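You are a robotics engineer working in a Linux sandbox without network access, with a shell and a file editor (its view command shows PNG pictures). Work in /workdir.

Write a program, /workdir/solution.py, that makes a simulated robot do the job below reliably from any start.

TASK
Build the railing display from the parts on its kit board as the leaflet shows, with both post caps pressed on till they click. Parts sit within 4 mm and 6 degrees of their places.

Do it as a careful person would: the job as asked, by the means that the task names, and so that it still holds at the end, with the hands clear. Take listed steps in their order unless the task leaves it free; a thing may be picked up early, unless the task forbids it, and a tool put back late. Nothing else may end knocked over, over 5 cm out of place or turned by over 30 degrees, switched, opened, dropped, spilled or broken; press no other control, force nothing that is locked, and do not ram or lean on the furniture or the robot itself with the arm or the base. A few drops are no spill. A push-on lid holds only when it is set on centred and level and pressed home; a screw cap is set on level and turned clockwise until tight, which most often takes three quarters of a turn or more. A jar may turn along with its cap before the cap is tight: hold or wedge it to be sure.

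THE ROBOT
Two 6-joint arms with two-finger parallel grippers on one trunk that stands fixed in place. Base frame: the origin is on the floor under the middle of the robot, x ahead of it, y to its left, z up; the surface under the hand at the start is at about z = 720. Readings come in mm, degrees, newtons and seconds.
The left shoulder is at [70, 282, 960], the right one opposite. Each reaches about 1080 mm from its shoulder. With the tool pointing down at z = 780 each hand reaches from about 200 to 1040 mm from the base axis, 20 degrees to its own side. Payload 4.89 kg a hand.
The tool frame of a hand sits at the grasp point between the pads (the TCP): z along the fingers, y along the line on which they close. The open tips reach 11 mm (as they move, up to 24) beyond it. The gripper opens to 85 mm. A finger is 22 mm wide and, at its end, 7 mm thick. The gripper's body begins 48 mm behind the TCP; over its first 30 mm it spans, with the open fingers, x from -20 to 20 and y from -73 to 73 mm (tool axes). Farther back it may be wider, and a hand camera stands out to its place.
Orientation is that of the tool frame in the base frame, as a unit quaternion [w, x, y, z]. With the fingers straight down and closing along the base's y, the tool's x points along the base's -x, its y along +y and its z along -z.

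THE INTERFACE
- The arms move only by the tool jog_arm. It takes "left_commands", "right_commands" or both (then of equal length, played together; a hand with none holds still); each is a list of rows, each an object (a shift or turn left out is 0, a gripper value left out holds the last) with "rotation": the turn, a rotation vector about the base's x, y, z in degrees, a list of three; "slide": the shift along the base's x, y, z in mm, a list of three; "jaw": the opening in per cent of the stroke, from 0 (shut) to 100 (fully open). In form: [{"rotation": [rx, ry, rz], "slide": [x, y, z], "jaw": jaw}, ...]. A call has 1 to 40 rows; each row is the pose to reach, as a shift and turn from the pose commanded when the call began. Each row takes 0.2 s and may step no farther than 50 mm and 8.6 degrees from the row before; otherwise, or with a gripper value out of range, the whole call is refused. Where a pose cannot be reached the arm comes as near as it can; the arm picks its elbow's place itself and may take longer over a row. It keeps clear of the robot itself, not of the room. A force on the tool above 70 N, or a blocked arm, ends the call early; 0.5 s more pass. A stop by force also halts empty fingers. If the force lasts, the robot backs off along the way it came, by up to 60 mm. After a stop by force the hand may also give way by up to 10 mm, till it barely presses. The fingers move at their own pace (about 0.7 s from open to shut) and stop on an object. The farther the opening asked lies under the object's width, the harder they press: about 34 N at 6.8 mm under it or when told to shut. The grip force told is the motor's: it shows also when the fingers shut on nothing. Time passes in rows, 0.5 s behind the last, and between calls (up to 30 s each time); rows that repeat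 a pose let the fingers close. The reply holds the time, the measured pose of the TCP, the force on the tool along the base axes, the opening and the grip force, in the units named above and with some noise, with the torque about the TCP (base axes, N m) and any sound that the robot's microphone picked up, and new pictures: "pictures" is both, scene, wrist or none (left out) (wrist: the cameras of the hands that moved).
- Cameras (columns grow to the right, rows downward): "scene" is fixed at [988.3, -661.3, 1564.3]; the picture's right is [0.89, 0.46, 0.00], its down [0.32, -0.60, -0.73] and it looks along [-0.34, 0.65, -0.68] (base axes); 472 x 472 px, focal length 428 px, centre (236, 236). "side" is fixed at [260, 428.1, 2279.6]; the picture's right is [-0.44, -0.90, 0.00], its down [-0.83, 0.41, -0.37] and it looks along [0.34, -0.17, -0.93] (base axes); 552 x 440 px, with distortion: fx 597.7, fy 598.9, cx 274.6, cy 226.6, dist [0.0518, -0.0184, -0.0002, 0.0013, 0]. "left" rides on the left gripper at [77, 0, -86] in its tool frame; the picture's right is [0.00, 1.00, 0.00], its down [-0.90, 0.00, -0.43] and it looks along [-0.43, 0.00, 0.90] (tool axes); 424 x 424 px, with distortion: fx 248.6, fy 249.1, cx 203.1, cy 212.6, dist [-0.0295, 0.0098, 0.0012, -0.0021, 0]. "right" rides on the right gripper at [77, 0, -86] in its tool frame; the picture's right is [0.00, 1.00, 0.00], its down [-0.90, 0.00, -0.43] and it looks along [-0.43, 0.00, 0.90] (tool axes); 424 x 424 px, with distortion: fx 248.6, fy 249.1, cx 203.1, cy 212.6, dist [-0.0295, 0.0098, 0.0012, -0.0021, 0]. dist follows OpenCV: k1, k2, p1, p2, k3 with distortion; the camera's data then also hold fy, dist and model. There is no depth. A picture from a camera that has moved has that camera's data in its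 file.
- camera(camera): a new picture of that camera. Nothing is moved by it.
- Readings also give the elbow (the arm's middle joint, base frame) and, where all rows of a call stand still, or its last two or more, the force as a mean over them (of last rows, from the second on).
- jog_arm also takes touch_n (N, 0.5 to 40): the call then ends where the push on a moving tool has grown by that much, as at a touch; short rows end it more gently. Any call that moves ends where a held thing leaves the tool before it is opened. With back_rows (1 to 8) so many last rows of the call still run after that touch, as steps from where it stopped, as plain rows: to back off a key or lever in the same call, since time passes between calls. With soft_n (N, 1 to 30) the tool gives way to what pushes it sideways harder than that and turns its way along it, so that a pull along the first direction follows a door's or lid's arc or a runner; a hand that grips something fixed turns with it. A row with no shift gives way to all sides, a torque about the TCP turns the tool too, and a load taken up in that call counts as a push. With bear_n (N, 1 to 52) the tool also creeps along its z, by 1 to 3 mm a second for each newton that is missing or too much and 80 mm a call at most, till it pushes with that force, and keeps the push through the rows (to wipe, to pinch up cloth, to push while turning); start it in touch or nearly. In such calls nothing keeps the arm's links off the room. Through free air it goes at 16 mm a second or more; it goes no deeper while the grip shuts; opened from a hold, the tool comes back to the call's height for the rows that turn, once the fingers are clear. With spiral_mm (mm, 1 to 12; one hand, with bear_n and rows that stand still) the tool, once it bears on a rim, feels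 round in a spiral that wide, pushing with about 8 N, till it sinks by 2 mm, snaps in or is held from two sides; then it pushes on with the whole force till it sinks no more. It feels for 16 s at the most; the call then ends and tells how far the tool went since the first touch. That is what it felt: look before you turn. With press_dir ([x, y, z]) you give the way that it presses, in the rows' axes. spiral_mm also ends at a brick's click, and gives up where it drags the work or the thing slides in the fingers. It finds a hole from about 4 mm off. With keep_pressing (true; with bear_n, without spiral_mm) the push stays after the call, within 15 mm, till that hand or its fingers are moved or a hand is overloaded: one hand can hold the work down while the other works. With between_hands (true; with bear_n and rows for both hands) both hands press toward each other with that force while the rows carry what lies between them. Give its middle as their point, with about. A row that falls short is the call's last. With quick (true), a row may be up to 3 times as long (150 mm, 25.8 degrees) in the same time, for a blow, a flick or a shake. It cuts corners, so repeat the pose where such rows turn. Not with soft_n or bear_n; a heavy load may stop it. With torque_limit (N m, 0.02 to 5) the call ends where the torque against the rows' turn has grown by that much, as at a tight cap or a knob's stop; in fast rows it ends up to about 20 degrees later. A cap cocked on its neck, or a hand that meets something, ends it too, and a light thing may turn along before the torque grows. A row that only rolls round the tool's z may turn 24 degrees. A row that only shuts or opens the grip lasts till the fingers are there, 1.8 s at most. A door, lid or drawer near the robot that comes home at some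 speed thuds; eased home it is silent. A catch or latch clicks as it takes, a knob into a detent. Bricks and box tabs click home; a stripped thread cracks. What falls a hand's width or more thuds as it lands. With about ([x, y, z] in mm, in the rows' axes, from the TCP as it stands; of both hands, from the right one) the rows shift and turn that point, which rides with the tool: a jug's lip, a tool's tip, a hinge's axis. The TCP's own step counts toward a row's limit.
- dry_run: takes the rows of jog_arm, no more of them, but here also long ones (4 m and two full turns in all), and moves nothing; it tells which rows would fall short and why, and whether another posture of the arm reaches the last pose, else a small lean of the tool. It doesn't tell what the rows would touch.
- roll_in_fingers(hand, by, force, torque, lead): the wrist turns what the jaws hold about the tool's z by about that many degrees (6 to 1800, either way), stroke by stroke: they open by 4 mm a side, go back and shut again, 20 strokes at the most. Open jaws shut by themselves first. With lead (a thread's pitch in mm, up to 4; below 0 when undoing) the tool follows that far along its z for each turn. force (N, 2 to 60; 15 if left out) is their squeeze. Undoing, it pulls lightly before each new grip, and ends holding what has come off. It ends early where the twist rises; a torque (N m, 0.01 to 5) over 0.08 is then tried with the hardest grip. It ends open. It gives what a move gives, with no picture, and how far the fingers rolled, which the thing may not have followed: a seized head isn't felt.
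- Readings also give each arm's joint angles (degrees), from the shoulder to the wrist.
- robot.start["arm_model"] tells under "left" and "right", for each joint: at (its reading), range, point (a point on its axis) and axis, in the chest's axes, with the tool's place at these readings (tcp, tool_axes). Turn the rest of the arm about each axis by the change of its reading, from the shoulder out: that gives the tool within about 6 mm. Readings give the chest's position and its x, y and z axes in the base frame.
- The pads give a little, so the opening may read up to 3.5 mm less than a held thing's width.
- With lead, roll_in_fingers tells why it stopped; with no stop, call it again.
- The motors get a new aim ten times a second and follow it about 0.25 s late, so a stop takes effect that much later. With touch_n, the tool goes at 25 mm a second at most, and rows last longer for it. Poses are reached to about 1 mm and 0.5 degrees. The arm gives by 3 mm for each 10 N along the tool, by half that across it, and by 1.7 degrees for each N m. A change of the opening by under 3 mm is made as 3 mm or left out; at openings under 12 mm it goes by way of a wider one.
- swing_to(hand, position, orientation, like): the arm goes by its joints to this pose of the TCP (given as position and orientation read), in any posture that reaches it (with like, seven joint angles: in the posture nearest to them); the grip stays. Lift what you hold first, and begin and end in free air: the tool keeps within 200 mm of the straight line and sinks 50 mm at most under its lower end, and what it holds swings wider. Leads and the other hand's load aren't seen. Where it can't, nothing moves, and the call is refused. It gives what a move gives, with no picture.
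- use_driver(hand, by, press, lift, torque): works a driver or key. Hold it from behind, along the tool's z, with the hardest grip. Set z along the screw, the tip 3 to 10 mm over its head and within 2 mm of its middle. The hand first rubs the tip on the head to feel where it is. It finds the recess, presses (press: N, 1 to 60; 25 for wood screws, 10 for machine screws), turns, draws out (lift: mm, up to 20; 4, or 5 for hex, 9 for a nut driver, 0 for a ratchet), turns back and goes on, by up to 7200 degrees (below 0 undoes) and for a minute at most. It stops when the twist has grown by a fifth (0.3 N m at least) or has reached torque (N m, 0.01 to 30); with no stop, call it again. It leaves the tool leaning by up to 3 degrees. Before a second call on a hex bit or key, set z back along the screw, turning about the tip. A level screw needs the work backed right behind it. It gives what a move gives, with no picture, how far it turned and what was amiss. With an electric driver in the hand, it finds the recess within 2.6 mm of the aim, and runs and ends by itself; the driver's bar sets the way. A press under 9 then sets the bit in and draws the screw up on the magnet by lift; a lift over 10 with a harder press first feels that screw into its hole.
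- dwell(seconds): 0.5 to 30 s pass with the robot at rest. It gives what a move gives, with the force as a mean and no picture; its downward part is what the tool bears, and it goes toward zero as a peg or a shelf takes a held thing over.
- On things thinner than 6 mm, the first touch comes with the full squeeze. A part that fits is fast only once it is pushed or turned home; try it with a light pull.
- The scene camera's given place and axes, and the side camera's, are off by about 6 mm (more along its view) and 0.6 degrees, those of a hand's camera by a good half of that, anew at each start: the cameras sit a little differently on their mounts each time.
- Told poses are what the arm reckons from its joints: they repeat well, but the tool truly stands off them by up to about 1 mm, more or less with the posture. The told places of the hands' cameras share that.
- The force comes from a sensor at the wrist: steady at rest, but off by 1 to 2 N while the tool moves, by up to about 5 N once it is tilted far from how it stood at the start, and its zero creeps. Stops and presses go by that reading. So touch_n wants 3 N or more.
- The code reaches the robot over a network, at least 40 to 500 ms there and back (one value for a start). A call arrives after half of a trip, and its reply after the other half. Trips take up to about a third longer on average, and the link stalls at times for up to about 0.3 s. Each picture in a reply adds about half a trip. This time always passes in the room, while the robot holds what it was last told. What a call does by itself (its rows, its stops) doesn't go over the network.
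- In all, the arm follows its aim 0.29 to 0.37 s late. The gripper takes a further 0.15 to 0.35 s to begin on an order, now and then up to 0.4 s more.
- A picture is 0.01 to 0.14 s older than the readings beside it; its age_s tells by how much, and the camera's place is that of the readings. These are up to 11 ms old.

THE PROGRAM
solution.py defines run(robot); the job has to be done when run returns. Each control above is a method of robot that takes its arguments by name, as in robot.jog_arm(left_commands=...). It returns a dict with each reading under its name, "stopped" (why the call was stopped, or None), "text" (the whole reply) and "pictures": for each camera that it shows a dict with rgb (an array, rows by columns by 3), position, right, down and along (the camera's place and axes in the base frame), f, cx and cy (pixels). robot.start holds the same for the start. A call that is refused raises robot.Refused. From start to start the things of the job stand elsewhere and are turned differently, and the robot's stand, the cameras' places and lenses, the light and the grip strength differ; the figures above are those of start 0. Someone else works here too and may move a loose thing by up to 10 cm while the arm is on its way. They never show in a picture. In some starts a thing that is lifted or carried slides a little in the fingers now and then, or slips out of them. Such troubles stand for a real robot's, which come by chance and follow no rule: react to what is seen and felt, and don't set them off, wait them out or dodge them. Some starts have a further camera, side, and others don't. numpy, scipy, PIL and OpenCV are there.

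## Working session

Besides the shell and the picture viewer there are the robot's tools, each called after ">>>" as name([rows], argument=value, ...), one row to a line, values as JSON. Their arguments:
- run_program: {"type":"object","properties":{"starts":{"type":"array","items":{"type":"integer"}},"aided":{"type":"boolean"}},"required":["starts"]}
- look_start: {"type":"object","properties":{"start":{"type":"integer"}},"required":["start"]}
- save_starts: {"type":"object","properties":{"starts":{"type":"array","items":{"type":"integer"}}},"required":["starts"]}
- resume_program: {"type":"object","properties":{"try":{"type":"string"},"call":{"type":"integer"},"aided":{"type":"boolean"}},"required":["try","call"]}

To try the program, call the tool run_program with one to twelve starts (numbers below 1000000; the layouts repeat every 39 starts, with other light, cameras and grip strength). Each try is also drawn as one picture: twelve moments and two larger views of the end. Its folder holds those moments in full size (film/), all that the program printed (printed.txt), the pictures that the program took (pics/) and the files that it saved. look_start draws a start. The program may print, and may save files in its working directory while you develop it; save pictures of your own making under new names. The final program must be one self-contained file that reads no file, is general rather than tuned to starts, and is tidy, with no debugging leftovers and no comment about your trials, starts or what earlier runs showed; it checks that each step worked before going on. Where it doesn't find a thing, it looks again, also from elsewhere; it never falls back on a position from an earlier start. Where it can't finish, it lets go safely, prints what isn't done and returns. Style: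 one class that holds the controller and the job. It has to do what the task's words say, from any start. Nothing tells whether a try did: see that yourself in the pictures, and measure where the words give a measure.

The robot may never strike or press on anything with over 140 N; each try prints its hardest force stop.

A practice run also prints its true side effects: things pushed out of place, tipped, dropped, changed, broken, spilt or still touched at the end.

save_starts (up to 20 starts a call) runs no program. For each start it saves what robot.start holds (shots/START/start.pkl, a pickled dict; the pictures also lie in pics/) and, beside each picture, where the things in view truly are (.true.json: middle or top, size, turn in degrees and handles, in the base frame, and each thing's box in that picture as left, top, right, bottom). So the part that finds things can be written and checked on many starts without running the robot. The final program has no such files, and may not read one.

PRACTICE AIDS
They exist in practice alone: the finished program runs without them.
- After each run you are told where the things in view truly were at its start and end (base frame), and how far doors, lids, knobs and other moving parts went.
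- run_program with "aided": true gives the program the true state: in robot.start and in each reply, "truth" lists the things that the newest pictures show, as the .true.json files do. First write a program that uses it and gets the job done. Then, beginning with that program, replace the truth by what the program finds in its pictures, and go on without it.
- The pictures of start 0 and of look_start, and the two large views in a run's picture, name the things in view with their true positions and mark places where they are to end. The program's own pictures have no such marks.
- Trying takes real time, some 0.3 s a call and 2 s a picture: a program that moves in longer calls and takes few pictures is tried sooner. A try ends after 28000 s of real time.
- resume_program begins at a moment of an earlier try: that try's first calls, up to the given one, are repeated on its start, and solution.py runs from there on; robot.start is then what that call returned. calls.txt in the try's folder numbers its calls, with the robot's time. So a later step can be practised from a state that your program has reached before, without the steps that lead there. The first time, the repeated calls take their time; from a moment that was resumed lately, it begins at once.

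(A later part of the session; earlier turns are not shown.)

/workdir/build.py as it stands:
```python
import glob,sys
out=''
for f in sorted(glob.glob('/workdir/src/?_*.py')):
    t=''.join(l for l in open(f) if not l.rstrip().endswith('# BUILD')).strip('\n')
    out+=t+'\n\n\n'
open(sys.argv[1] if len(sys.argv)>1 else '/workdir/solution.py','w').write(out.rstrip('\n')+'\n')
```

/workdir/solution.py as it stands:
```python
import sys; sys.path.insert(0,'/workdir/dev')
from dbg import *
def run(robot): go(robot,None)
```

```bash
cd /workdir && sed -n 361,703p src/f_job.py
```

```text
        obstacles = np.concatenate([self.scenery(thing), self.to_come(step)])
        frames = stages(model, self.site, obstacles)
        onward = direct = np.array([grasp_costs(hand, model, grasps, self.ways(step), obstacles, True, self.leeway()).costs
                                    for hand in HANDS])
        table = np.array([[grasp_costs(hand, model, grasps, [lifted(frame)], obstacles).costs for hand in HANDS]
                          for frame in frames]).reshape(len(frames), *direct.shape)
        for _ in range(3):
            values = (table + grasps.costs + onward).min((1, 2)) + EXCHANGE_COST
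            staged = (table + values[:, None, None]).min(0, initial=np.inf)
            onward = np.minimum(direct, staged)
        return frames, values, staged

    def pick_costs(self, thing, hand, around):
        return grasp_costs(hand, thing.shape, grasps_of(thing.shape.name), [way_out(thing, around)], around, False, self.leeway())

    def choose_pick(self, things, step=None):
        """The part, hand and grasp that do a step most easily, or else lead to a place to set the part down."""
        model = things[0].shape
        grasps, obstacles = grasps_of(model.name), self.scenery(*things)
        picks = [(thing, index, self.pick_costs(thing, hand, self.scenery(thing)))
                 for thing in things for index, hand in enumerate(HANDS)]
        own_costs = grasps.costs + 0.15 * self.setbacks * self.random.random(len(grasps.costs))

        def cheapest(onward):
            totals = np.array([pick.costs + own_costs + onward[index] + index for _, index, pick in picks])
            row, grasp = np.unravel_index(totals.argmin(), totals.shape)
            thing, index, pick = picks[row]
            return (thing, HANDS[index], pick.twin[grasp] @ grasps.frames[grasp]) if totals.min() < np.inf else None

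        choice = step and cheapest([grasp_costs(hand, model, grasps, self.ways(step), obstacles, True, self.leeway()).costs
                                    for hand in HANDS])
        return choice or cheapest(self.stage_values(model)[2])

    def is_handy(self, thing):
        """Whether a part lies clear of the display to be, and can still be taken when its turn comes."""
        if not thing.handy:
            around = np.concatenate([self.scenery(*self.loose()), self.to_come(self.due(thing.shape))])
            thing.handy = (gaps(placed(thing.pose, thing.shape.solids), self.to_come()).min() > 12
                           and any(self.pick_costs(thing, hand, around).costs.min() < np.inf for hand in HANDS))
        return thing.handy

    def next_pick(self, step):
        """What to take next: a part that must be moved early, the step's part, or one that hems that in."""
        place = placed(seat(step, self.site), step.shape.solids)
        wanted = ([thing for thing in self.loose(step.shape) if gaps(solids_of([thing]), place).min() < 3]
                  or self.loose(step.shape))
        rest = [thing for thing in self.loose() if thing.shape is not step.shape and thing.shape is not LEAFLET]
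        early = [thing for thing in rest if not self.is_handy(thing)]
        close = [thing for thing in rest if gaps(solids_of([thing]), solids_of(wanted)).min() < 35]
        for things, aim in [([thing], None) for thing in early] + [(wanted, step)] + [([thing], None) for thing in close]:
            choice = self.choose_pick(things, aim)
            if choice:
                return choice
        raise Setback("no hand can take it where it lies")

    def rate_grip(self, hand, ways, flips=False):
        """How well the load can be taken along the ways as it is held."""
        thing, frame = self.load[hand], inverse(self.grip[hand])
        grasp = Record(frames=frame[None], contacts=frame[None, :3, 3], spreads=np.array([9.0]))
        return grasp_costs(hand, thing.shape, grasp, ways, self.scenery(thing), flips, 1.2)

    def present_cost(self, hand, way):
        thing = self.load[hand]
        return way_costs(hand, thing.shape, inverse(self.grip[hand])[None], way, self.scenery(thing), 2.0)[0]

    # ------------------------------------------------------------------------ handling

    def pick(self, thing, hand, grasp):
        """Takes a part, after a last look at it, and lifts it."""
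        narrow, wide = jaw_widths(thing.shape)
        back = pose((0, 0, -BACK_OFF))
        self.park(OTHER[hand])
        self.set_jaw(hand, wide)
        self.travel(hand, thing.pose @ grasp @ back)
        self.review([self.view(hand)], thing)
        if self.lost:
            raise Setback(f"the {self.lost[0].shape.name} is no longer where it was")
        tool = thing.pose @ grasp
        self.slide(hand, tool @ pose((0, 0, -BACK_OFF + 15)))
        if self.slide(hand, tool, 5, touch_n=6):
            if norm(twist_between(self.tool(hand), tool)[:3]) > 3:
                self.slide(hand, tool @ back)
                self.forget(thing)
                raise Setback(f"the fingers met something on their way to the {thing.shape.name}")
            grasp = grasp @ pose((0, 0, -3))
            self.slide(hand, thing.pose @ grasp)
        self.set_jaw(hand, 0)
        if not -4.5 < self.opening(hand) - narrow < 3:
            self.set_jaw(hand, wide)
            self.slide(hand, tool @ back)
            self.forget(thing)
            raise Setback(f"the fingers missed the {thing.shape.name}")
        self.load[hand], self.grip[hand], thing.holder = thing, inverse(grasp), hand
        thing.way_out = way_out(thing, self.scenery(thing))
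        self.carry(hand, thing.way_out[1], 10)
        self.measure_grip(hand, [self.view(hand)])

    def carry(self, hand, frame, step=20, **options):
        """Moves the load straight to a pose."""
        path = straight(self.load[hand].pose, frame, step)
        return self.play(hand, path @ inverse(self.grip[hand]), **options)

    def release(self, hand):
        thing = self.load[hand]
        self.load[hand] = thing.holder = None
        self.set_jaw(hand, jaw_widths(thing.shape)[1])
        self.slide(hand, self.tool(hand) @ pose((0, 0, -BACK_OFF)), 12)

    def relabel(self, hand, twin):
        """Swaps the load's axes for an equal set, so that it has to go to the way's poses themselves."""
        self.grip[hand] = self.grip[hand] @ inverse(twin)
        self.load[hand].pose = self.tool(hand) @ self.grip[hand]

    def set_down(self, hand):
        """Puts the load where it is best taken from later or, failing that, on any free place or back where it was."""
        thing = self.load[hand]
        self.park(OTHER[hand])
        frames, values, _ = self.stage_values(thing.shape, thing)
        ways = [lifted(frame) for frame in frames] + [thing.way_out]
        ratings = [self.rate_grip(hand, [pose(rise * UP) @ way for rise in (0, 5, 10)]) for way in ways]
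        totals = np.r_[np.minimum(values, 100), 200] + [rating.costs[0] + 4 * rating.way[0] for rating in ratings]
        totals += self.setbacks * self.random.random(len(totals))
        if not np.isfinite(totals).any():
            raise Setback(f"there is no place to set the {thing.shape.name} down")
        frame, above = ways[totals.argmin()]
        self.relabel(hand, ratings[totals.argmin()].twin[0])
        self.travel(hand, above @ inverse(self.grip[hand]))
        self.measure_grip(hand, [self.view(hand)])
        if misfit(thing, above) > FAR_OFF:
            raise Setback(f"the {thing.shape.name} isn't held as was thought")
        self.aim(hand, above)
        self.carry(hand, pose(-6 * UP) @ frame, 2, touch_n=4)
        if thing.pose[2, 3] - frame[2, 3] > 15:
            self.carry(hand, above)
            raise Setback(f"the {thing.shape.name} met something as it was set down")
        self.release(hand)
        thing.pose, thing.handy = frame, True
        self.review([self.view(hand)], thing)

    def aim(self, hand, frame):
        """Corrects the load's pose till the readings show it there."""
        for _ in range(3):
            error = twist_between(self.load[hand].pose, frame)
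            if norm(error[:2]) < 0.3 and abs(error[2]) < 1 and norm(error[3:]) < 0.15:
                break
            self.carry(hand, frame, 5)

    def lower(self, hand, end, push):
        """Lowers the load by touch, feeling round where it catches; tells how far above the end it stays."""
        axis = end[:3, 2]

        def height():
            return (self.load[hand].pose[:3, 3] - end[:3, 3]) @ axis

        for feel in (True, True, True, False):
            depths, length = [1.8], height() + 1.5
            while depths[-1] < length:
                depths.append(min(depths[-1] + (4.5 if 12 < depths[-1] < length - 10 else 1.8), length))
            self.play(hand, pose(-np.outer(depths, axis)) @ self.tool(hand), touch_n=push, soft_n=3)
            if feel and height() > SEATED:
                self.jog(hand, [{}] * 3, bear_n=push, spiral_mm=3, press_dir=(-axis).tolist())
            if height() < SEATED:
                break
        return height()

    def watch(self, hand, way):
        """Brings the other hand to where its camera sees the load meet its place; tells if it got there."""
        model = self.load[hand].shape
        tools = way @ inverse(self.grip[hand])
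        tools = np.concatenate([tools, tools[:1] @ pose((0, 0, -BACK_OFF))])
        swept = np.concatenate([solids.reshape(-1, 16) for solids in (
            placed(tools, self.gripper(hand)), link_solids(hand, solve_arm(hand, tools)[0]), placed(way, model.solids))])
        points = np.concatenate([corners(model, way[1], 0), corners(model, way[0], 0.5)])
        own_ray = points.mean(0) - apply(tools[1], CAMERA_PLACE)
        return self.look_at(OTHER[hand], points, 130 + 0.6 * model.size.max(), [own_ray, -own_ray], padded(swept, ARM_GAP))

    def insert(self, hand, step, way):
        """Takes the load along its way into its place, and back out again if it doesn't go in."""
        thing = self.load[hand]
        self.travel(hand, way_poses(step, self.site, way)[-1] @ inverse(self.grip[hand]))
        cameras = HANDS if self.watch(hand, way_poses(step, self.site, way)) else [hand]
        passed, self.clicked = [], False
        try:
            for stop in range(len(way) - 1, 0, -1):
                if passed and self.carry(hand, way_poses(step, self.site, way)[stop], 4.5, touch_n=14):
                    raise Setback("it met something on its way in")
                self.measure_grip(hand, [self.view(camera) for camera in cameras])
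                frames = way_poses(step, self.site, way)
                if misfit(thing, frames[stop]) > FAR_OFF or self.present_cost(hand, frames[:stop + 1]) == np.inf:
                    raise Setback("it has shifted in the fingers")
                self.aim(hand, frames[stop])
                passed.append(self.tool(hand))
            left = self.lower(hand, frames[0], step.push)
            if left > SEATED:
                if step.inside and self.setbacks and abs(left - step.inside.shape.size[2]) < 4:
                    step.inside.thing.seated, step.inside.thing = False, None
                raise Setback(f"it stuck {left:.1f} mm above its place")
        except Setback:
            for tool in passed[::-1] if self.load[hand] else []:
                self.slide(hand, tool, 6)
            raise
        if step.shape is CAP:
            self.bear_down(hand, 24)
        self.release(hand)
        thing.pose = seat(step, self.site)
        if step.shape is CAP and not self.clicked:
            self.press(hand, thing)
        self.inspect(step, thing, [self.view(camera) for camera in cameras])

    def bear_down(self, hand, force):
        self.jog(hand, [{}] * 8, bear_n=force, press_dir=[0, 0, -1])

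    def press(self, hand, cap):
        """Presses on the middle of a cap with shut fingers till it clicks."""
        tools = fingertip_poses(apply(cap.pose, CAP.size * UP))
        above, fingers = pose(25 * UP) @ tools, gripper_solids(0, 0)
        joints, room = solve_arm(hand, above)
        costs = (angle_between(tools[:, :3, 2], -UP) + np.abs(joints - self.joints(hand)).max(1) / 2
                 + 60 / (1 + np.abs(room)) + 50 * (clearance(hand, above, fingers, self.other_arm(hand), CLOSE_MARGINS) < 0))
        costs[(room < 0) | (clearance(hand, tools, fingers, self.scenery(cap), CLOSE_MARGINS) < 0)] = np.inf
        if costs.min() == np.inf:
            raise Setback("the fingers can't get at its top")
        self.set_jaw(hand, 0)
        self.travel(hand, above[costs.argmin()])
        self.slide(hand, pose(-4 * UP) @ tools[costs.argmin()], 2.5, touch_n=5)
        for force in (40, 52, 52):
            self.bear_down(hand, force)
            if self.clicked:
                break
        for _ in range(2):      # the first move only takes the strain off the arm
            self.slide(hand, above[costs.argmin()], 8)
        self.set_jaw(hand, STROKE)

    def inspect(self, step, thing, views):
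        """Counts a step as done if the pictures show its part in its place; looks from elsewhere if they don't."""
        goal = seat(step, self.site)
        for hand in (*HANDS, None):
            raised = pose(np.outer((0, 8, 16, 24), UP)) @ goal
            thing.pose = best_fit(views, step.shape, raised, self.others(thing), AS_SEEN, FINE).pose
            self.measure(views, thing, free_pose(thing, AS_SEEN))
            shown = merit(thing) > TRUSTED and thing.seen > 20
            if not hand or shown and misfit(thing, goal) < IN_PLACE:
                break
            self.set_jaw(hand, STROKE)
            views += filter(None, [self.look_at(hand, corners(step.shape, goal), 220, [view.told[:3, 2] for view in views])])
        if step.shape is CAP and self.clicked:
            thing.pose = goal
        elif not shown:
            self.forget(thing)
            raise Setback("it isn't to be seen in its place")
        elif misfit(thing, goal) > IN_PLACE:
            raise Setback("it sits askew")
        elif step.shape is CAP and not self.setbacks:
            raise Setback("it didn't click")
        elif step.shape is CAP:
            self.doubts.append("a cap sits on its post, but was not heard to click")
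        thing.seated, step.thing = True, thing

    # ------------------------------------------------------------------------ the whole job

    def advance(self, step):
        """Moves one part: into the step's place, or to where it waits for a better grasp or a later step."""
        if not self.busy_hand():
            if self.setbacks in (3, 6):
                self.search_table()
            if self.lost or self.lacks(step.shape):
                self.find_missing()
                for thing in self.loose(step.shape):
                    if step.shape is not CAP and misfit(thing, seat(step, self.site)) < IN_PLACE:
                        thing.seated, step.thing = True, thing
                        return
            if not self.loose(step.shape):
                self.setbacks += SETBACKS // 2
                raise Setback("it is nowhere to be seen")
            self.pick(*self.next_pick(step))
        hand = self.busy_hand()
        rating = self.load[hand].shape is step.shape and self.rate_grip(hand, self.ways(step), True)
        if rating and rating.costs[0] < np.inf:
            self.relabel(hand, rating.twin[0])
            self.insert(hand, step, step.ways[rating.way[0]])
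        else:
            self.set_down(hand)

    def build(self):
        """Takes the steps in their order, till all are done or one has failed too often."""
        self.take_stock()
        for _ in range(ROUNDS):
            step = self.due()
            if not step or self.setbacks >= SETBACKS:
                break
            try:
                self.advance(step)
            except Setback as trouble:
                print(f"{step.shape.name}: {trouble}; trying again")
                self.setbacks += 1
            if step.thing:
                self.setbacks = 0

    def check_display(self):
        """A last look at the whole display, for parts that have left their places since they were put in."""
        done = [step for step in self.steps if step.thing]
        points = apply(self.site, ring(20, POST_Y, 150))
        views = []
        for hand in HANDS:
            self.park(OTHER[hand])
            views += filter(None, [self.look_at(hand, points, 400, [view.told[:3, 2] for view in views])])
        for step in done:
            check = best_fit(views, step.shape, [step.thing.pose], self.others(step.thing), AS_SEEN, FINE)
            if check.seen > 50 and (merit(check) < 0.3 or misfit(check, self.site @ step.goal) > 1.5 * IN_PLACE):
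                self.doubts.append(f"a {step.shape.name} no longer shows in its place")

    def let_go(self):
        """Sets down what a hand still holds; where there is no free place, on what is below it."""
        for _ in range(3):
            with suppress(Setback):
                if self.busy_hand():
                    self.set_down(self.busy_hand())
        hand = self.busy_hand()
        if hand:
            depth = self.load[hand].pose[2, 3] - TABLE_Z + self.load[hand].shape.size.max()
            self.slide(hand, pose(-depth * UP) @ self.tool(hand), 5, touch_n=5)
            self.release(hand)

    def clear_hands(self):
        for hand in HANDS:
            self.park(hand)

    def run(self):
        """Does the job, clears the hands away and tells what isn't done."""
        for stage in (self.build, self.let_go, self.check_display, self.clear_hands):
            try:
                stage()
            except Exception as trouble:
                print(f"{stage.__name__} was broken off: {trouble}")
            if not self.base:
                break
        left = Counter(step.shape.name for step in self.steps if not step.thing)
        undone = [f"{count} x {name} not put in" for name, count in left.items()] + self.doubts
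        print("Not done: " + "; ".join(undone) if undone else "The railing display is built and both caps have clicked.")


def run(robot):
    RailingBuilder(robot).run()
```

```bash
cd /workdir && cat src/d_search.py; cat dev/dbg.py
```

```text
from c_vision import *  # BUILD


# ---------------------------------------------------------------------------- finding the parts

CELL, LAYER, MARGIN = 4.0, 6.0, 64
LEVELS = (PLATE, 0.0, -BOARD_THICKNESS)
TRUSTED = 0.47
MODELS = {model.name: model for model in
          (BASE, COLLAR, SLEEVE, SUPPORT, BOTTOM_RAIL, GUIDE_RAIL, BALUSTER, HAND_RAIL, CAP, LEAFLET)}


def pixel_weights(view, site, known):
    """Maps of the pixels that no known thing fills, and of those with only table or board behind."""
    camera = camera_pose(view)
    eye = camera[:3, 3]
    pixels = np.stack(np.meshgrid(*(np.arange(2, size, 4) for size in view.size)), -1)
    rays = np.dstack([(pixels - view.centre) / view.focus, np.ones(pixels.shape[:2])]) @ camera[:3, :3].T
    rays = (rays / np.maximum(-rays[..., 2:], 0.2)).reshape(-1, 3)
    ground = eye + rays * (eye[2] - site[2, 3] - 4)
    table = apply(inverse(site), ground + rays * (4 + BOARD_THICKNESS))[:, :2]
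    plain = ((table > TABLE_LOW) & (table < TABLE_HIGH)).all(1) & ~hidden(ground, eye, placed(site, ROOM))
    clear = ~hidden(ground, eye, np.concatenate([known, view.robot]), -2.5)
    return [cv2.resize(mask.reshape(pixels.shape[:2]).astype(np.float32), tuple(view.size)) for mask in (clear, plain)]


def flat_grid(low, high):
    xs, ys = np.arange(low[0], high[0], CELL), np.arange(low[1], high[1], CELL)
    return np.stack([*np.meshgrid(xs, ys, indexing="ij"), np.zeros((len(xs), len(ys)))], -1)


def ground_level(places):
    """The height of the base's plate, the board or the table under places in site axes."""
    return np.select([(np.abs(places[..., :2]) < BASE.size[:2] / 2).all(-1),
                      (np.abs(places[..., :2] - BOARD_MIDDLE) < BOARD_HALF).all(-1)], LEVELS[:2], LEVELS[2])


def colour_volume(views, weights, site, grid, colour):
    """A function that tells, for a layer above a flat grid, how surely the colour fills each cell."""
    images = [np.dstack([colour_classes(view)[colour] * clear * (0.4 + 0.6 * plain), clear])
              for view, (clear, plain) in zip(views, weights)]

    @lru_cache(maxsize=None)
    def layer(number):
        total = np.zeros(grid.shape[:2] + (2,), np.float32)
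        for view, image in zip(views, images):
            pixels, inside = project(view, inverse(site) @ camera_pose(view), grid + number * LAYER * UP)
            total += sample(image, pixels) * inside[..., None]
        return np.pad(total[..., 0] / (total[..., 1] + 0.3), MARGIN)

    return layer


def resting(model, turn, level):
    """The pose with that turn, the middle over the origin and the lowest point at that level."""
    x, y, _ = turn @ model.middle
    return pose((-x, -y, level - (model.points[model.colours == model.colour] @ turn.T)[:, 2].min()), turn)


def stances(model):
    """Groups of ways in which a part may stand, lie or lean, as far as its outline tells them apart."""
    def headings(first, last, step):
        return rot("z", np.arange(first, last, step))

    lying = rot("x", 90)
    groups = {"base": [headings(-45, 46, 5)], "collar": [headings(0, 90, 10)], "cap": [headings(0, 90, 15)],
              "support": [[np.eye(3)], headings(0, 180, 20) @ lying],
              "baluster": [[np.eye(3)], headings(0, 180, 5) @ lying],
              "sleeve": [headings(0, 90, 15), headings(0, 180, 5) @ lying,
                         *([heading @ rot("x", lean) @ spin for heading in headings(-45, 46, 15)
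                            for spin in headings(0, 90, 30)] for lean in (16, 24, 32, 40))]}
    return groups.get(model.name, [headings(0, 180, 3)])


def thinned(points, count):
    """So many of the points, spread evenly."""
    chosen, distance = [], np.full(len(points), np.inf)
    for _ in range(min(count, len(points))):
        chosen.append(distance.argmax())
        distance = np.minimum(distance, norm(points - points[chosen[-1]], axis=1))
    return points[chosen]


@lru_cache(maxsize=None)
def templates(name):
    """For each stance of a part: the cells that it fills, and cells just beside it."""
    model = MODELS[name]
    own = model.colours == model.colour
    skin = np.concatenate([(model.points[own, None] + model.across[own] * share).reshape(-1, 3)
                           for share in (0.1, 0.3, 0.5)])
    body = thinned(skin, 130)
    ways = rot("z", np.arange(0, 360, 45))[:, :, 0]
    groups = []
    for group in stances(model):
        groups.append([])
        for turn in group:
            stance = resting(model, turn, 0)
            inside = apply(stance, body)
            beside = (inside[:, None] + 11 * ways).reshape(-1, 3)
            beside = beside[gaps(solid(beside, (0, 0, 0)), placed(stance, model.solids), 10) > 7]
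            cells = [np.round(points / (CELL, CELL, LAYER)).astype(int) for points in (inside, thinned(beside, 110))]
            groups[-1].append((stance, *cells))
    return groups


def coarse_search(layer, grid, site, model, count):
    """The likeliest poses of a part in each group of stances, from the colour alone."""
    rows, columns = grid.shape[:2]
    ground = ground_level(grid) * (model is not BASE)

    def mean(cells, level):
        total = np.zeros((rows, columns), np.float32)
        for i, j, k in cells + (MARGIN, MARGIN, round(level / LAYER)):
            total += layer(k)[i:i + rows, j:j + columns]
        return total / len(cells)

    found = []
    for group in templates(model.name):
        best, which = np.zeros((rows, columns), np.float32), np.zeros((rows, columns), int)
        for (number, (_, inside, beside)), level in product(enumerate(group), np.unique(ground)):
            score = (mean(inside, level) - 0.7 * mean(beside, level)) * (ground == level)
            which[score > best] = number
            best = np.maximum(best, score)
        for _ in range(count):
            cell = np.unravel_index(best.argmax(), best.shape)
            stance = group[which[cell]][0]
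            if best[cell] > 0.08:
                found.append(site @ pose(grid[cell] + ground[cell] * UP) @ stance)
            best[(np.abs((grid - grid[cell]) @ stance[:3, :3]) < np.maximum(0.35 * model.size, 20)).all(2)] = 0
    return found


def look_alikes(model):
    """Poses, relative to a fitted one, in which the part has much the same outline."""
    if model is SLEEVE:
        return turns(4, model.size[2])
    rolls = {"bottom rail": [0, 90, 180, 270], "hand rail": [0, 180], "guide rail": [0, 90],
             "cap": [0, 180]}.get(model.name, [0])
    return pose(model.middle, rot("x", rolls)) @ pose(-model.middle)


def middle_of(thing):
    return apply(thing.pose, thing.shape.middle)


def best_fit(views, model, frames, others, sigma=LOOSE, reaches=COARSE_TO_FINE):
    """Fits a model from each of several poses and gives the one that the pictures bear out best."""
    rivals = [make_thing(model, frame) for frame in frames]
    for rival in rivals:
        fit(views, [rival], [free_pose(rival, sigma)], others, reaches)
    return likeliest(rivals)


def settled(views, thing, site, others):
    """A part that was found nearly flat on the board or the table, put exactly flat on it."""
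    local = inverse(site) @ thing.pose
    axis = np.abs(local[2, :3]).argmax()
    normal = local[:3, axis] * np.sign(local[2, axis])
    x, y, _ = apply(local, thing.shape.middle)
    turn = Rotation.from_rotvec(np.cross(normal, UP)).as_matrix() @ local[:3, :3]
    lowest = apply(local, thing.shape.points)[:, 2].min()
    level = min(LEVELS, key=lambda height: abs(height - lowest))
    if angle_between(normal, UP) > 5 or abs(level - lowest) > 5:
        return thing
    flat = best_fit(views, thing.shape, [site @ pose((x, y, 0)) @ resting(thing.shape, turn, level)], others, RESTING, FINE)
    return flat if flat.support > 0.93 * thing.support else thing


def refined(views, thing, site, others):
    """The best of the poses next to a fitted one: shifted or rolled a little, then its look-alikes."""
    model = thing.shape
    axis = model.size.argmax() if model.size.max() > 100 else 2
    for _ in range(2):
        if thing.support < 0.75:
            twists = [np.eye(6)[axis] * shift for shift in (0, -14, 14)] + [np.eye(6)[3 + axis] * turn for turn in (-20, 20)]
            thing = best_fit(views, model, [thing.pose @ nudge(np.eye(4), twist, model.middle) for twist in twists], others)
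    thing = best_fit(views, model, thing.pose @ look_alikes(model), others, LOOSE, FINE)
    return settled(views, thing, site, others)


def clash(thing, site, others):
    """How far a part, as fitted, reaches into other things; negative where it floats clear of all."""
    if any(norm(middle_of(other) - middle_of(thing)) < 0.5 * np.median(thing.shape.size) for other in others):
        return np.inf
    return -gaps(placed(thing.pose, thing.shape.solids), np.concatenate([placed(site, ROOM), solids_of(others)])).min()


def candidates(model, count, views, weights, site, grid, others):
    """Fitted poses for a part that is neither inside other things nor in the air."""
    layer = colour_volume(views, weights, site, grid, model.colour)
    rough = [frame for frame in coarse_search(layer, grid, site, model, count + 2)
             if clash(make_thing(model, frame), site, others) < 25]
    found, distinct = [], []
    for thing in sorted((best_fit(views, model, [frame], others) for frame in rough), key=merit, reverse=True):
        if len(distinct) < count and merit(thing) > 0.12 and clash(thing, site, others + distinct) < 20:
            thing = refined(views, thing, site, others + distinct)
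            if merit(thing) > TRUSTED and abs(clash(thing, site, others + distinct)) < 6 and thing.seen > 30:
                found.append(thing)
                if merit(thing) > 0.6:
                    distinct.append(thing)
    return found


def search(models, views, site, others, low=TABLE_LOW - 20, high=TABLE_HIGH):
    """Looks for a list of parts in a stretch of the table; what is found is masked for the next round."""
    wanted, found, grid = [model.name for model in models], [], flat_grid(low, high)
    for demand in (0.65, 0.55, TRUSTED):
        known = np.concatenate([placed(site, POSTS), solids_of(others[1:] + found, "shade")])
        weights = [pixel_weights(view, site, known) for view in views]
        rivals = [thing for name in dict.fromkeys(wanted)
                  for thing in candidates(MODELS[name], wanted.count(name), views, weights, site, grid, others + found)]
        for thing in sorted(rivals, key=merit, reverse=True):
            if thing.shape.name in wanted and merit(thing) > demand and clash(thing, site, others + found) < 6:
                wanted.remove(thing.shape.name)
                found.append(thing)
        if not wanted:
            break
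    return found


def search_leaflet(views, site, others):
    """The leaflet, which leans back on its stand somewhere behind the board."""
    frames = [site @ pose((x, y, -7), rot("y", 30)) for x in (135, 170) for y in range(-400, 460, 20)]
    leaflet = best_fit(views, LEAFLET, frames, others, np.array([12, 12, 1, 0.1, 1, 4]))
    return [leaflet] if merit(leaflet) > TRUSTED and leaflet.seen > 30 else []


def search_base(views):
    """The display's base: its dark plate gives the rough place, which is then shifted and turned."""
    def fitted(frame):
        base = make_thing(BASE, frame)
        drifts = [unknown(view, "drift", MOUNT_ERROR, view.told[:3, 3]) for view in views]
        fit(views, [base], [free_pose(base, RESTING * (4, 4, 4, 1, 1, 1)), *drifts], [], (14, 12, 9, 6, 4, 3, 3))
        for item in drifts:
            item.owner.drift = item.start
        return base

    level = pose((0, 0, TABLE_Z + BOARD_THICKNESS))
    weights = [(pixel_weights(view, level, view.robot)[0], 1.0) for view in views]
    grid = flat_grid((450, -500), (1250, 900))
    rough = coarse_search(colour_volume(views, weights, level, grid, WALNUT), grid, level, BASE, 4)
    best = max(map(fitted, rough), key=merit, default=make_thing(BASE, level))
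    shifts, spins = pose(np.outer(np.arange(-125, 126, 25), (0, 1, 0))), pose(turn=rot("z", np.arange(-15, 16, 3)))
    for changes in (shifts, spins, shifts, spins):
        if best.support < 0.66:
            best = max(map(fitted, best.pose @ changes), key=merit)
    return best
"""Development wrapper: logs, saves state."""
import os
os.environ.setdefault('OMP_NUM_THREADS','1'); os.environ.setdefault('OPENBLAS_NUM_THREADS','1')
import sys,time,pickle,traceback; sys.path[:0]=['/workdir','/workdir/src','/workdir/dev']
import f_job
from f_job import *
cv2.setNumThreads(1)
np.set_printoptions(precision=1,suppress=True,linewidth=200)
NM={'black post cap':'cap','bracketed post sleeve':'sleeve','cedar hand rail':'hand rail','silver guide rail':'guide rail','white bottom rail':'bottom rail','white rail support':'support','white trim collar':'collar','black baluster':'baluster'}
def log(*a):
    with open('log.txt','a') as f: print(*a,file=f)
def _print(*a):
    log('PRINT',*a); print(*a)
    if 'broken off' in str(a[0]): log(traceback.format_exc())
f_job.print=_print
class Tap:
    def __init__(s,r): s.r=r; s.start=r.start; s.Refused=r.Refused; s.n=0; s.truth=r.start.get('truth'); s.pics=[]; s.tape=[]
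    def __getattr__(s,n): return getattr(s.r,n)
    def jog_arm(s,**k):
        rep=s.r.jog_arm(**k); s.n+=1; h='left' if 'left_commands' in k else 'right'; s.tape.append(('jog',k,{a:b for a,b in rep.items() if a!='truth'}))
        o={a:b for a,b in k.items() if 'commands' not in a}; rows=k[h+'_commands']
        extra=[l for l in rep['text'].split('\n') if not l.startswith(('left_','right_','t:','chest','left joints','right joints'))]
        log('   #%d t%.0f %s n%d %s%s p%s f%s w%.1f'%(s.n,rep['t'],h[0],len(rows),' '.join(a[:-2].strip('_')+str(b) for a,b in o.items() if a!='press_dir'),' jaw%.0f'%(rows[0]['jaw']*.85) if 'jaw' in rows[0] else '',np.array(rep[h+'_position']),np.array(rep[h+'_force']),rep[h+'_grip_width']),(rep['stopped'] or '').split('; the commanded')[0].replace('the force on the tool changed by as much as was asked','TOUCH'),' | '.join(l for l in extra if l not in (rep['stopped'] or '') and not l.startswith('stopped'))[:300])
        return rep
    def camera(s,**k):
        rep=s.r.camera(**k); s.n+=1; s.truth=rep.get('truth'); s.tape.append(('cam',k,rep)); return rep
class Dbg(RailingBuilder):
    def __init__(s,r): super().__init__(Tap(r)); s.t0=time.time(); s.c0=time.process_time(); s.k=0
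    def terr(s,th):
        T=[t for t in s.robot.truth or [] if NM.get(t['name'])==th.shape.name]
        if not T: return ''
        c=apply(th.pose,th.shape.middle+([9,0,0] if th.shape is SLEEVE else 0)); t=min(T,key=lambda t:norm(c-t['centre']))
        return 'vs truth %s yaw %.1f/%d tilt %.1f/%d'%(c-t['centre'],np.degrees(np.arctan2(th.pose[1,0],th.pose[0,0])),t['yaw'],angle_between(th.pose[:3,2],UP),t['tilt'])
    def desc(s,th): return '%s at %s sup %.2f tint %.2f seen %d %s'%(th.shape.name,apply(inverse(s.site),middle_of(th)),th.support,th.tint,th.seen,s.terr(th))
    def view(s,camera,picture=None):
        picture=picture or s.robot.camera(camera=camera)['pictures'][camera]
        v=super().view(camera,picture); v.rgb=picture['rgb']; v.n=s.robot.n; return v
    def overlay(s,views,tag):
        ims=[]
        if not views: return
        for v in views:
            im=np.ascontiguousarray(cv2.resize((255*(v.rgb[:424,:424]/255.)**.75).astype(np.uint8),None,fx=1.5,fy=1.5,interpolation=cv2.INTER_CUBIC))
            for _,t,e in edge_pairs([v],s.others(),[]):
                for p in (project(v,camera_pose(v),apply(t.pose,t.shape.points[e.index]))[0]+.5)*1.5: im[int(p[1]),int(p[0])]=(0,255,0) if not t.holder else (255,0,255)
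            ims.append(im)
        while len(ims)>3 and len(ims)%3: ims.append(ims[0]*0)
        im=np.vstack([np.hstack(ims[j:j+3]) for j in range(0,len(ims),3)])
        cv2.imwrite('o%03d_%s.jpg'%(s.robot.n,tag),im[...,::-1],[1,92])
    def calibrate(s,views,reaches):
        super().calibrate(views,reaches)
        log('calib base',s.site[:3,3],'%.2f'%s.base.support,[twist_between(np.eye(4),s.mounts[h].pose) for h in HANDS])
    def search(s,views,*a,**k):
        n=len(s.things); super().search(views,*a,**k)
        for th in s.things[n:]: log('  found',s.desc(th))
        log('  missing',[m.name for m in s.missing()],'cpu %.0f'%(time.process_time()-s.c0)); s.overlay(views,'search')
    def measure(s,views,thing,belief):
        P=thing.pose; super().measure(views,thing,belief)
        log(' measure #%d'%s.robot.n,s.desc(thing),'drift',*[twist_between(np.eye(4),v.drift,v.told[:3,3])[:3] for v in views]); s.overlay(views,thing.shape.name.split()[0])
    def measure_grip(s,hand,views):
        g=s.grip[hand]; super().measure_grip(hand,views); log(' grip change',twist_between(g,s.grip[hand],apply(inverse(g),(0,0,8))))
    def review(s,views,*a):
        P={id(t):t.pose for t in s.loose()}; L=s.loose(); n=len(s.lost); super().review(views,*a); gone=s.lost[n:]
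        log(' review',[(t.shape.name[:3],twist_between(P[id(t)],t.pose,t.shape.middle)) for t in L if t.pose is not P[id(t)] and norm(twist_between(P[id(t)],t.pose,t.shape.middle))>1.2],'GONE' if gone else '',[t.shape.name for t in gone])
        if gone: s.overlay(views,'gone')
    def pick(s,thing,hand,grasp):
        log('PICK',hand,s.desc(thing),'grasp',grasp[:3,3],'z',(thing.pose@grasp)[:3,2],'x',(thing.pose@grasp)[:3,0]); super().pick(thing,hand,grasp)
    def set_down(s,*a): log('SETDOWN'); super().set_down(*a)
    def advance(s,step):
        log('=== STEP',step.shape.name,step.goal[:3,3],'call',s.robot.n,'real %.0f cpu %.0f'%(time.time()-s.t0,time.process_time()-s.c0)); s.save(); super().advance(step)
    def take_stock(s):
        if not s.base: super().take_stock()
    def save(s):
        class P(pickle.Pickler):
            def persistent_id(_,o): return o.name if isinstance(o,Record) and hasattr(o,'symmetry') else None
        with open('state%03d.pkl'%s.robot.n,'wb') as f: P(f).dump({k:v for k,v in vars(s).items() if k not in('robot','t0','c0','reading','overlay')}|{'reading':{k:v for k,v in s.reading.items() if k not in('pictures','truth')}})
    def restore(s,run,call):
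        import glob
        class U(pickle.Unpickler):
            def persistent_load(_,n): return MODELS[n]
        vars(s).update(U(open(glob.glob('/workdir/runs/%s*/state%03d.pkl'%(run,call))[0],'rb')).load()); s.robot.n=call
        for t in s.things: vars(t).setdefault('handy',False); vars(t).setdefault('way_out',lifted(t.pose))
        old=s.steps; s.steps=building_steps()
        for a,b in zip(old,s.steps): b.thing=a.thing
    def inspect(s,step,thing,views):
        try: super().inspect(step,thing,views)
        finally: log(' inspect',step.shape.name,'misfit %.1f'%misfit(thing,seat(step,s.site)),twist_between(seat(step,s.site),thing.pose,thing.shape.middle)[:3],'views',len(views))
    def route(s,hand,*a):
        t0=time.process_time(); r=super().route(hand,*a); dt=time.process_time()-t0
        if r is None or dt>1.5: log('  route',hand,None if r is None else len(r),'cpu %.1f'%dt)
        return r
def resumed(run,call):
    def fn(b):
        b.restore(run,call); b.run()
    return fn
def go(robot,fn=None):
    b=Dbg(robot)
    try: (fn or Dbg.run)(b)
    except Exception as e: print('FAIL',repr(e) if isinstance(e,Setback) else traceback.format_exc()[-400:]); log(traceback.format_exc())
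    log('END real %.0f cpu %.0f'%(time.time()-b.t0,time.process_time()-b.c0))
    pickle.dump((robot.start,b.robot.tape),open('tape.pkl','wb'))
def level_look(b,y,hand='left',name='lv'):
    c=apply(b.site,(0,y,248)); turn=np.array([rot('z',h)@rot('y',-p)@DOWN@rot('z',r) for h in range(-90,91,15) for p in range(45,125,5) for r in (0,180,90,-90)])
    ray=turn@rot('y',-CAMERA_SLANT-8)[:,2]; eyes=c-175*ray; tools=pose(eyes-turn@CAMERA_PLACE,turn)
    J,room=solve_arm(hand,tools); ok=(room>3)&(np.abs(eyes[:,2]-c[2])<9)
    ok[ok]=clearance(hand,tools[ok],b.gripper(hand),b.obstacles(hand),TRAVEL_MARGINS)>0
    for i in sorted(np.nonzero(ok)[0],key=lambda i:abs(ray[i,1])+abs(ray[i,2])*5):
        r=b.route(hand,tools[i])
        if r is not None: break
    b.follow(hand,r); v=b.view(hand); p=project(v,camera_pose(v),c[None])[0][0].astype(int)
    im=np.pad(v.rgb,((80,80),(80,80),(0,0)))[p[1]:p[1]+160,p[0]:p[0]+160]; cv2.imwrite('%s.png'%name,cv2.resize((255*(im/255.)**.6).astype(np.uint8),None,fx=4,fy=4,interpolation=cv2.INTER_CUBIC)[...,::-1])
```

```bash
cd /workdir && python build.py && wc solution.py && python -c "import solution" && grep -n "BUILD\|^from\|^import" solution.py; cat src/c_vision.py
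```

```text
 1949 11885 98195 solution.py
11:from collections import Counter
12:from contextlib import suppress
13:from functools import lru_cache
14:from itertools import product, takewhile
15:from types import SimpleNamespace as Record
17:import cv2
18:import numpy as np
19:from scipy.sparse.csgraph import dijkstra
20:from scipy.spatial.transform import Rotation
from b_parts import *  # BUILD


# ---------------------------------------------------------------------------- pictures

TABLE_Z = 720.0
PINE_TINT = np.array([4.8, 0.23, 0.40])
OPPONENTS = np.array([[0.33, 0.34, 0.33], [0.8, 0.0, -0.8], [0.5, -1.0, 0.5]], np.float32)
COARSE_TO_FINE, FINE = (9, 6, 4, 3, 2, 2), (4, 3, 2, 2)

# Standard deviations of a pose before it is fitted: three shifts, then three turns.
LOOSE = np.array([15, 15, 8, 12, 12, 12.0])
RESTING = np.array([10, 10, 0.3, 0.05, 0.05, 10.0])
NEARLY = np.array([0.8, 0.8, 0.6, 0.1, 0.1, 0.2])
FIXED = np.array([0.1, 0.1, 0.1, 0.01, 0.01, 0.02])
ARM_ERROR = np.array([0.7, 0.7, 0.5, 0.06, 0.06, 0.06])
MOUNT_ERROR = np.array([4, 4, 4, 0.5, 0.5, 0.5])


def make_thing(model, frame, holder=None):
    return Record(shape=model, pose=frame, holder=holder, seated=False, handy=False, way_out=None, support=0.0, tint=0.0, seen=0.0)


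def make_view(picture, hand, mount, robot):
    """A picture with its camera, the mount's correction and the robot's solids at that time."""
    left, _, right = np.linalg.svd(np.array([picture["right"], picture["down"], picture["along"]]).T)
    rgb = picture["rgb"].astype(np.float32)
    logs = np.log(cv2.GaussianBlur(rgb, (0, 0), 0.9) + 2)
    return Record(
        hand=hand, mount=mount, robot=robot, told=pose(picture["position"], left @ right), drift=np.eye(4),
        focus=np.array([picture["f"], picture.get("fy", picture["f"])]),
        centre=np.array([picture["cx"], picture["cy"]]), lens=np.array(picture.get("dist", np.zeros(5))),
        size=np.array(rgb.shape[1::-1]), shades=cv2.GaussianBlur(255 * (rgb / 255) ** 0.8 @ OPPONENTS.T, (0, 0), 0.6),
        tints=np.dstack([logs[..., 1], logs[..., 0] - logs[..., 1], logs[..., 1] - logs[..., 2]]),
        pine=PINE_TINT, classes=None)


def camera_pose(view):
    return view.drift @ view.told @ view.mount.pose


def project(view, camera, points):
    """Pixels of points, and whether they fall inside the picture."""
    local = (points - camera[:3, 3]) @ camera[:3, :3]
    depth = np.maximum(local[..., 2], 5)
    x, y = local[..., 0] / depth, local[..., 1] / depth
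    square = np.minimum(x * x + y * y, 2.5)
    k1, k2, p1, p2, k3 = view.lens
    bulge = 1 + square * (k1 + square * (k2 + square * k3))
    pixels = np.stack([x * bulge + 2 * p1 * x * y + p2 * (square + 2 * x * x),
                       y * bulge + 2 * p2 * x * y + p1 * (square + 2 * y * y)], -1) * view.focus + view.centre
    return pixels, (depth > 20) & (pixels > 4).all(-1) & (pixels < view.size - 5).all(-1)


def sample(image, pixels, method=cv2.INTER_LINEAR):
    pixels = pixels.astype(np.float32)
    return cv2.remap(image, pixels[..., 0], pixels[..., 1], method, borderMode=cv2.BORDER_REPLICATE)


def balance(view, site, scenery, fallback):
    """Takes the kit board's colour in this picture as the reference for all other colours."""
    grid = np.array(list(product(np.linspace(-0.9, 0.9, 14), np.linspace(-0.97, 0.97, 40))))
    points = apply(site, np.c_[BOARD_MIDDLE + BOARD_HALF * grid, np.ones(len(grid))])
    camera = camera_pose(view)
    pixels, inside = project(view, camera, points)
    inside[inside] = ~hidden(points[inside], camera[:3, 3], np.concatenate([scenery, view.robot]))
    view.pine, view.classes = fallback, None
    if inside.sum() >= 25:
        view.pine = np.median(sample(view.tints, pixels[None, inside])[0], 0)


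def colour_classes(view):
    """How well each pixel goes with each of the kit's colours, from 0 to 1."""
    if view.classes is None:
        light, red, yellow = np.moveaxis((view.tints - view.pine).astype(np.float32), -1, 0)

        def ramp(value, no, yes):
            return np.clip((value - no) / (yes - no), 0, 1)

        grey = ramp(red, 0.2, 0.1) * ramp(light, -1.2, -0.8)
        view.classes = [
            grey * ramp(yellow + 0.45 * red, -0.05, -0.17),
            ramp(light, -0.6, -1.0) * ramp(red - 0.3 * yellow, 0.38, 0.22),
            ramp(red + yellow, 0.35, 0.55) * ramp(red, 0.15, 0.28) * ramp(yellow, 0.0, 0.12),
            grey * ramp(yellow + 0.45 * red, -0.02, -0.12),
            ramp(red, 0.0, 0.1) * ramp(red, 0.42, 0.3) * ramp(yellow, -0.2, -0.08) * ramp(yellow, 0.35, 0.22)
            * ramp(light, -0.1, -0.3) * ramp(light, -1.3, -1.0),
            ramp(np.hypot(red, yellow), 0.22, 0.1) * ramp(light, -0.8, -0.4)]
    return view.classes


def class_at(view, colours, pixels):
    """For rows of pixels, how well each row goes with the colour that is expected of it."""
    values = np.zeros(pixels.shape[:2], np.float32)
    for colour in np.unique(colours):
        values[colours == colour] = sample(colour_classes(view)[colour], pixels[colours == colour])
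    return values


# ---------------------------------------------------------------------------- fitting models


def visible_edges(view, thing, scenery):
    """The edge samples of a thing that this view shows, with their weights and outward sides."""
    model, camera = thing.shape, camera_pose(view)
    local = inverse(thing.pose) @ camera
    pixels, shown = project(view, local, model.points)
    sight = local[:3, 3] - model.points
    distance = norm(sight, axis=1)
    normal = unit(np.cross(sight, model.tangents))
    widths = np.einsum("nij,nj->ni", model.across, normal) * (1, -1) * (view.focus[0] / distance)[:, None]
    facing = widths > 0
    outline = facing[:, 0] != facing[:, 1]
    shown &= np.where(model.smooth, outline, facing.any(1))
    shown &= np.abs(np.sum(sight * model.tangents, 1)) < 0.96 * distance
    index = np.nonzero(shown)[0]
    solids = np.concatenate([placed(thing.pose, model.shade), scenery, view.robot])
    index = index[~hidden(apply(thing.pose, model.points[index]), camera[:3, 3], solids)]
    narrowest = np.where(facing, widths, np.inf).min(1)
    weight = np.where(model.smooth, 1.0, np.clip(narrowest / 3, 0.15, 1)) * np.where(outline, 1.0, 0.6)
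    inward = np.where(facing[:, :1], normal, -normal)
    return Record(index=index, weight=weight[index], outline=outline[index], inward=inward[index])


def match_edges(view, thing, edges, reach):
    """Looks across each model edge for the picture's edge, up to reach pixels away."""
    model = thing.shape
    local = inverse(thing.pose) @ camera_pose(view)
    points = model.points[edges.index]
    pixels = project(view, local, points)[0]
    along = unit(project(view, local, points + 0.3 * model.tangents[edges.index])[0] - pixels)
    normal = along[:, ::-1] * (1, -1)
    normal *= np.sign(np.sum(normal * (project(view, local, points + 0.3 * edges.inward)[0] - pixels), 1))[:, None]
    steps = np.arange(-2 * reach - 4, 2 * reach + 5) / 2
    line = pixels[:, None] + normal[:, None] * steps[:, None]
    profile = sum(sample(view.shades, line + k * along[:, None], cv2.INTER_CUBIC) for k in (-1.5, 0, 1.5)) / 3
    slope = norm(profile[:, 4:-2] - profile[:, 2:-4], axis=2)
    tint = class_at(view, model.colours[edges.index], line)
    inner, outer = tint[:, 8:], tint[:, :-8]
    likely = 0.5 + inner * np.where(edges.outline[:, None], 1.3 - outer, 0.5)
    middle, steps = slope[:, 1:-1], steps[4:-4]
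    peak = (middle >= slope[:, :-2]) & (middle > slope[:, 2:]) & (middle > 2)
    merit = peak * np.sqrt(np.minimum(middle, 30)) * likely * np.exp(-0.5 * (steps / (0.6 * reach)) ** 2)
    rows, best = np.arange(len(points)), merit.argmax(1)
    before, top, after = slope[rows, best], slope[rows, best + 1], slope[rows, best + 2]
    offset = steps[best] + np.clip(0.25 * (before - after) / np.minimum(before - 2 * top + after, -1e-6), -0.3, 0.3)
    strength = np.where(peak[rows, best], np.minimum(top / 9, 1), 0)
    return Record(points=points, normal=normal, target=pixels + normal * offset[:, None], offset=offset,
                  weight=edges.weight * strength, tint=inner[:, 2 * reach])


def edge_equations(view, thing, match):
    """Misses in pixels, the points, and how each miss changes as its point moves."""
    camera = camera_pose(view)
    points = apply(thing.pose, match.points)
    local = (points - camera[:3, 3]) @ camera[:3, :3]
    pull = match.normal * view.focus / local[:, 2:]
    pull = np.c_[pull, -np.sum(pull * local[:, :2], 1) / local[:, 2]] @ camera[:3, :3].T
    return np.sum((project(view, camera, points)[0] - match.target) * match.normal, 1), points, pull


def unknown(owner, field, sigma, pivot, axes=np.eye(3)):
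    """A pose to be fitted, with how far it may be from its present value along the given axes."""
    start = getattr(owner, field)
    scale = np.kron(np.eye(2), axes.T) / sigma[:, None]
    return Record(owner=owner, field=field, start=start, pivot=np.asarray(pivot, float), belief=scale.T @ scale)


def free_pose(thing, sigma, axes=np.eye(3), pivot=None):
    item = unknown(thing, "pose", sigma, thing.shape.middle if pivot is None else pivot, axes)
    if thing.shape.name in ("support", "baluster"):
        item.belief[3:, 3:] += 100 * np.outer(thing.pose[:3, 2], thing.pose[:3, 2])
    return item


def fit(views, things, unknowns, others, reaches=COARSE_TO_FINE):
    """Adjusts poses of things, drifts of views and camera mounts till models and pictures agree.

    The other things only hide what is behind them.  Leaves on each thing how well it fits.
    """
    slot = {id(item.owner): 6 * i for i, item in enumerate(unknowns)}
    pairs = []
    for level, reach in enumerate(reaches):
        if level in (0, len(reaches) - 3):
            pairs = edge_pairs(views, things, others)
        matches = [match_edges(view, thing, edges, reach) for view, thing, edges in pairs]
        for _ in range(2):
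            matrix, vector = np.zeros((6 * len(unknowns),) * 2), np.zeros(6 * len(unknowns))
            pivots = [apply(getattr(item.owner, item.field), item.pivot) for item in unknowns]
            for i, item in enumerate(unknowns):
                part = slice(6 * i, 6 * i + 6)
                matrix[part, part] = item.belief
                vector[part] = item.belief @ twist_between(item.start, getattr(item.owner, item.field), item.pivot)
            for (view, thing, _), match in zip(pairs, matches):
                miss, points, pull = edge_equations(view, thing, match)
                told = view.drift @ view.told
                movers = [(thing, points, pull), (view, points, -pull),
                          (view.mount, apply(inverse(told), points), -pull @ told[:3, :3])]
                columns, slopes = [], []
                for owner, where, way in movers:
                    if id(owner) in slot:
                        first = slot[id(owner)]
                        columns += range(first, first + 6)
                        slopes += [way, np.radians(np.cross(where - pivots[first // 6], way))]
                if columns:
                    slopes = np.hstack(slopes)
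                    weighted = slopes.T * (match.weight / (1 + (miss / (0.22 * reach)) ** 2))
                    matrix[np.ix_(columns, columns)] += weighted @ slopes
                    vector[columns] += weighted @ miss
            step = -np.linalg.solve(matrix, vector).reshape(-1, 6)
            for item, twist, pivot in zip(unknowns, step, pivots):
                setattr(item.owner, item.field, nudge(getattr(item.owner, item.field), twist, pivot))
    judge(pairs, things)


def solids_of(things, field="solids"):
    return np.concatenate([np.zeros((0, 16))] + [placed(thing.pose, getattr(thing.shape, field)) for thing in things])


def edge_pairs(views, things, others):
    pairs = []
    for thing in things:
        scenery = solids_of([other for other in [*things, *others] if other is not thing], "shade")
        for view in views:
            edges = visible_edges(view, thing, scenery)
            if len(edges.index) >= 6:
                pairs.append((view, thing, edges))
    return pairs


def judge(pairs, things, slack=0.8):
    """Notes on each thing how much of it was seen, and how well edges and colours bear it out."""
    for thing in things:
        totals = np.zeros(3)
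        for view, owner, edges in pairs:
            if owner is thing:
                match = match_edges(view, thing, edges, max(2, int(2 * slack)))
                totals += (edges.weight.sum(), match.weight @ np.exp(-0.5 * (match.offset / slack) ** 2),
                           edges.weight @ match.tint)
        thing.seen, (thing.support, thing.tint) = totals[0], totals[1:] / (totals[0] + 5)


def merit(thing):
    return thing.support * min(1.0, 0.4 + thing.tint)


def likeliest(rivals, lead=0.0):
    """Of rival fits, the one with the most edges that are borne out nearly as well as the best one's.

    The first one starts with a lead, and in doubt a part is taken to be the right way up.
    """
    par = 0.72 * max(map(merit, rivals))
    return max(rivals, key=lambda rival: (merit(rival) - par + 0.01 * rival.pose[2, 2]) * rival.seen + lead * (rival is rivals[0]))
```

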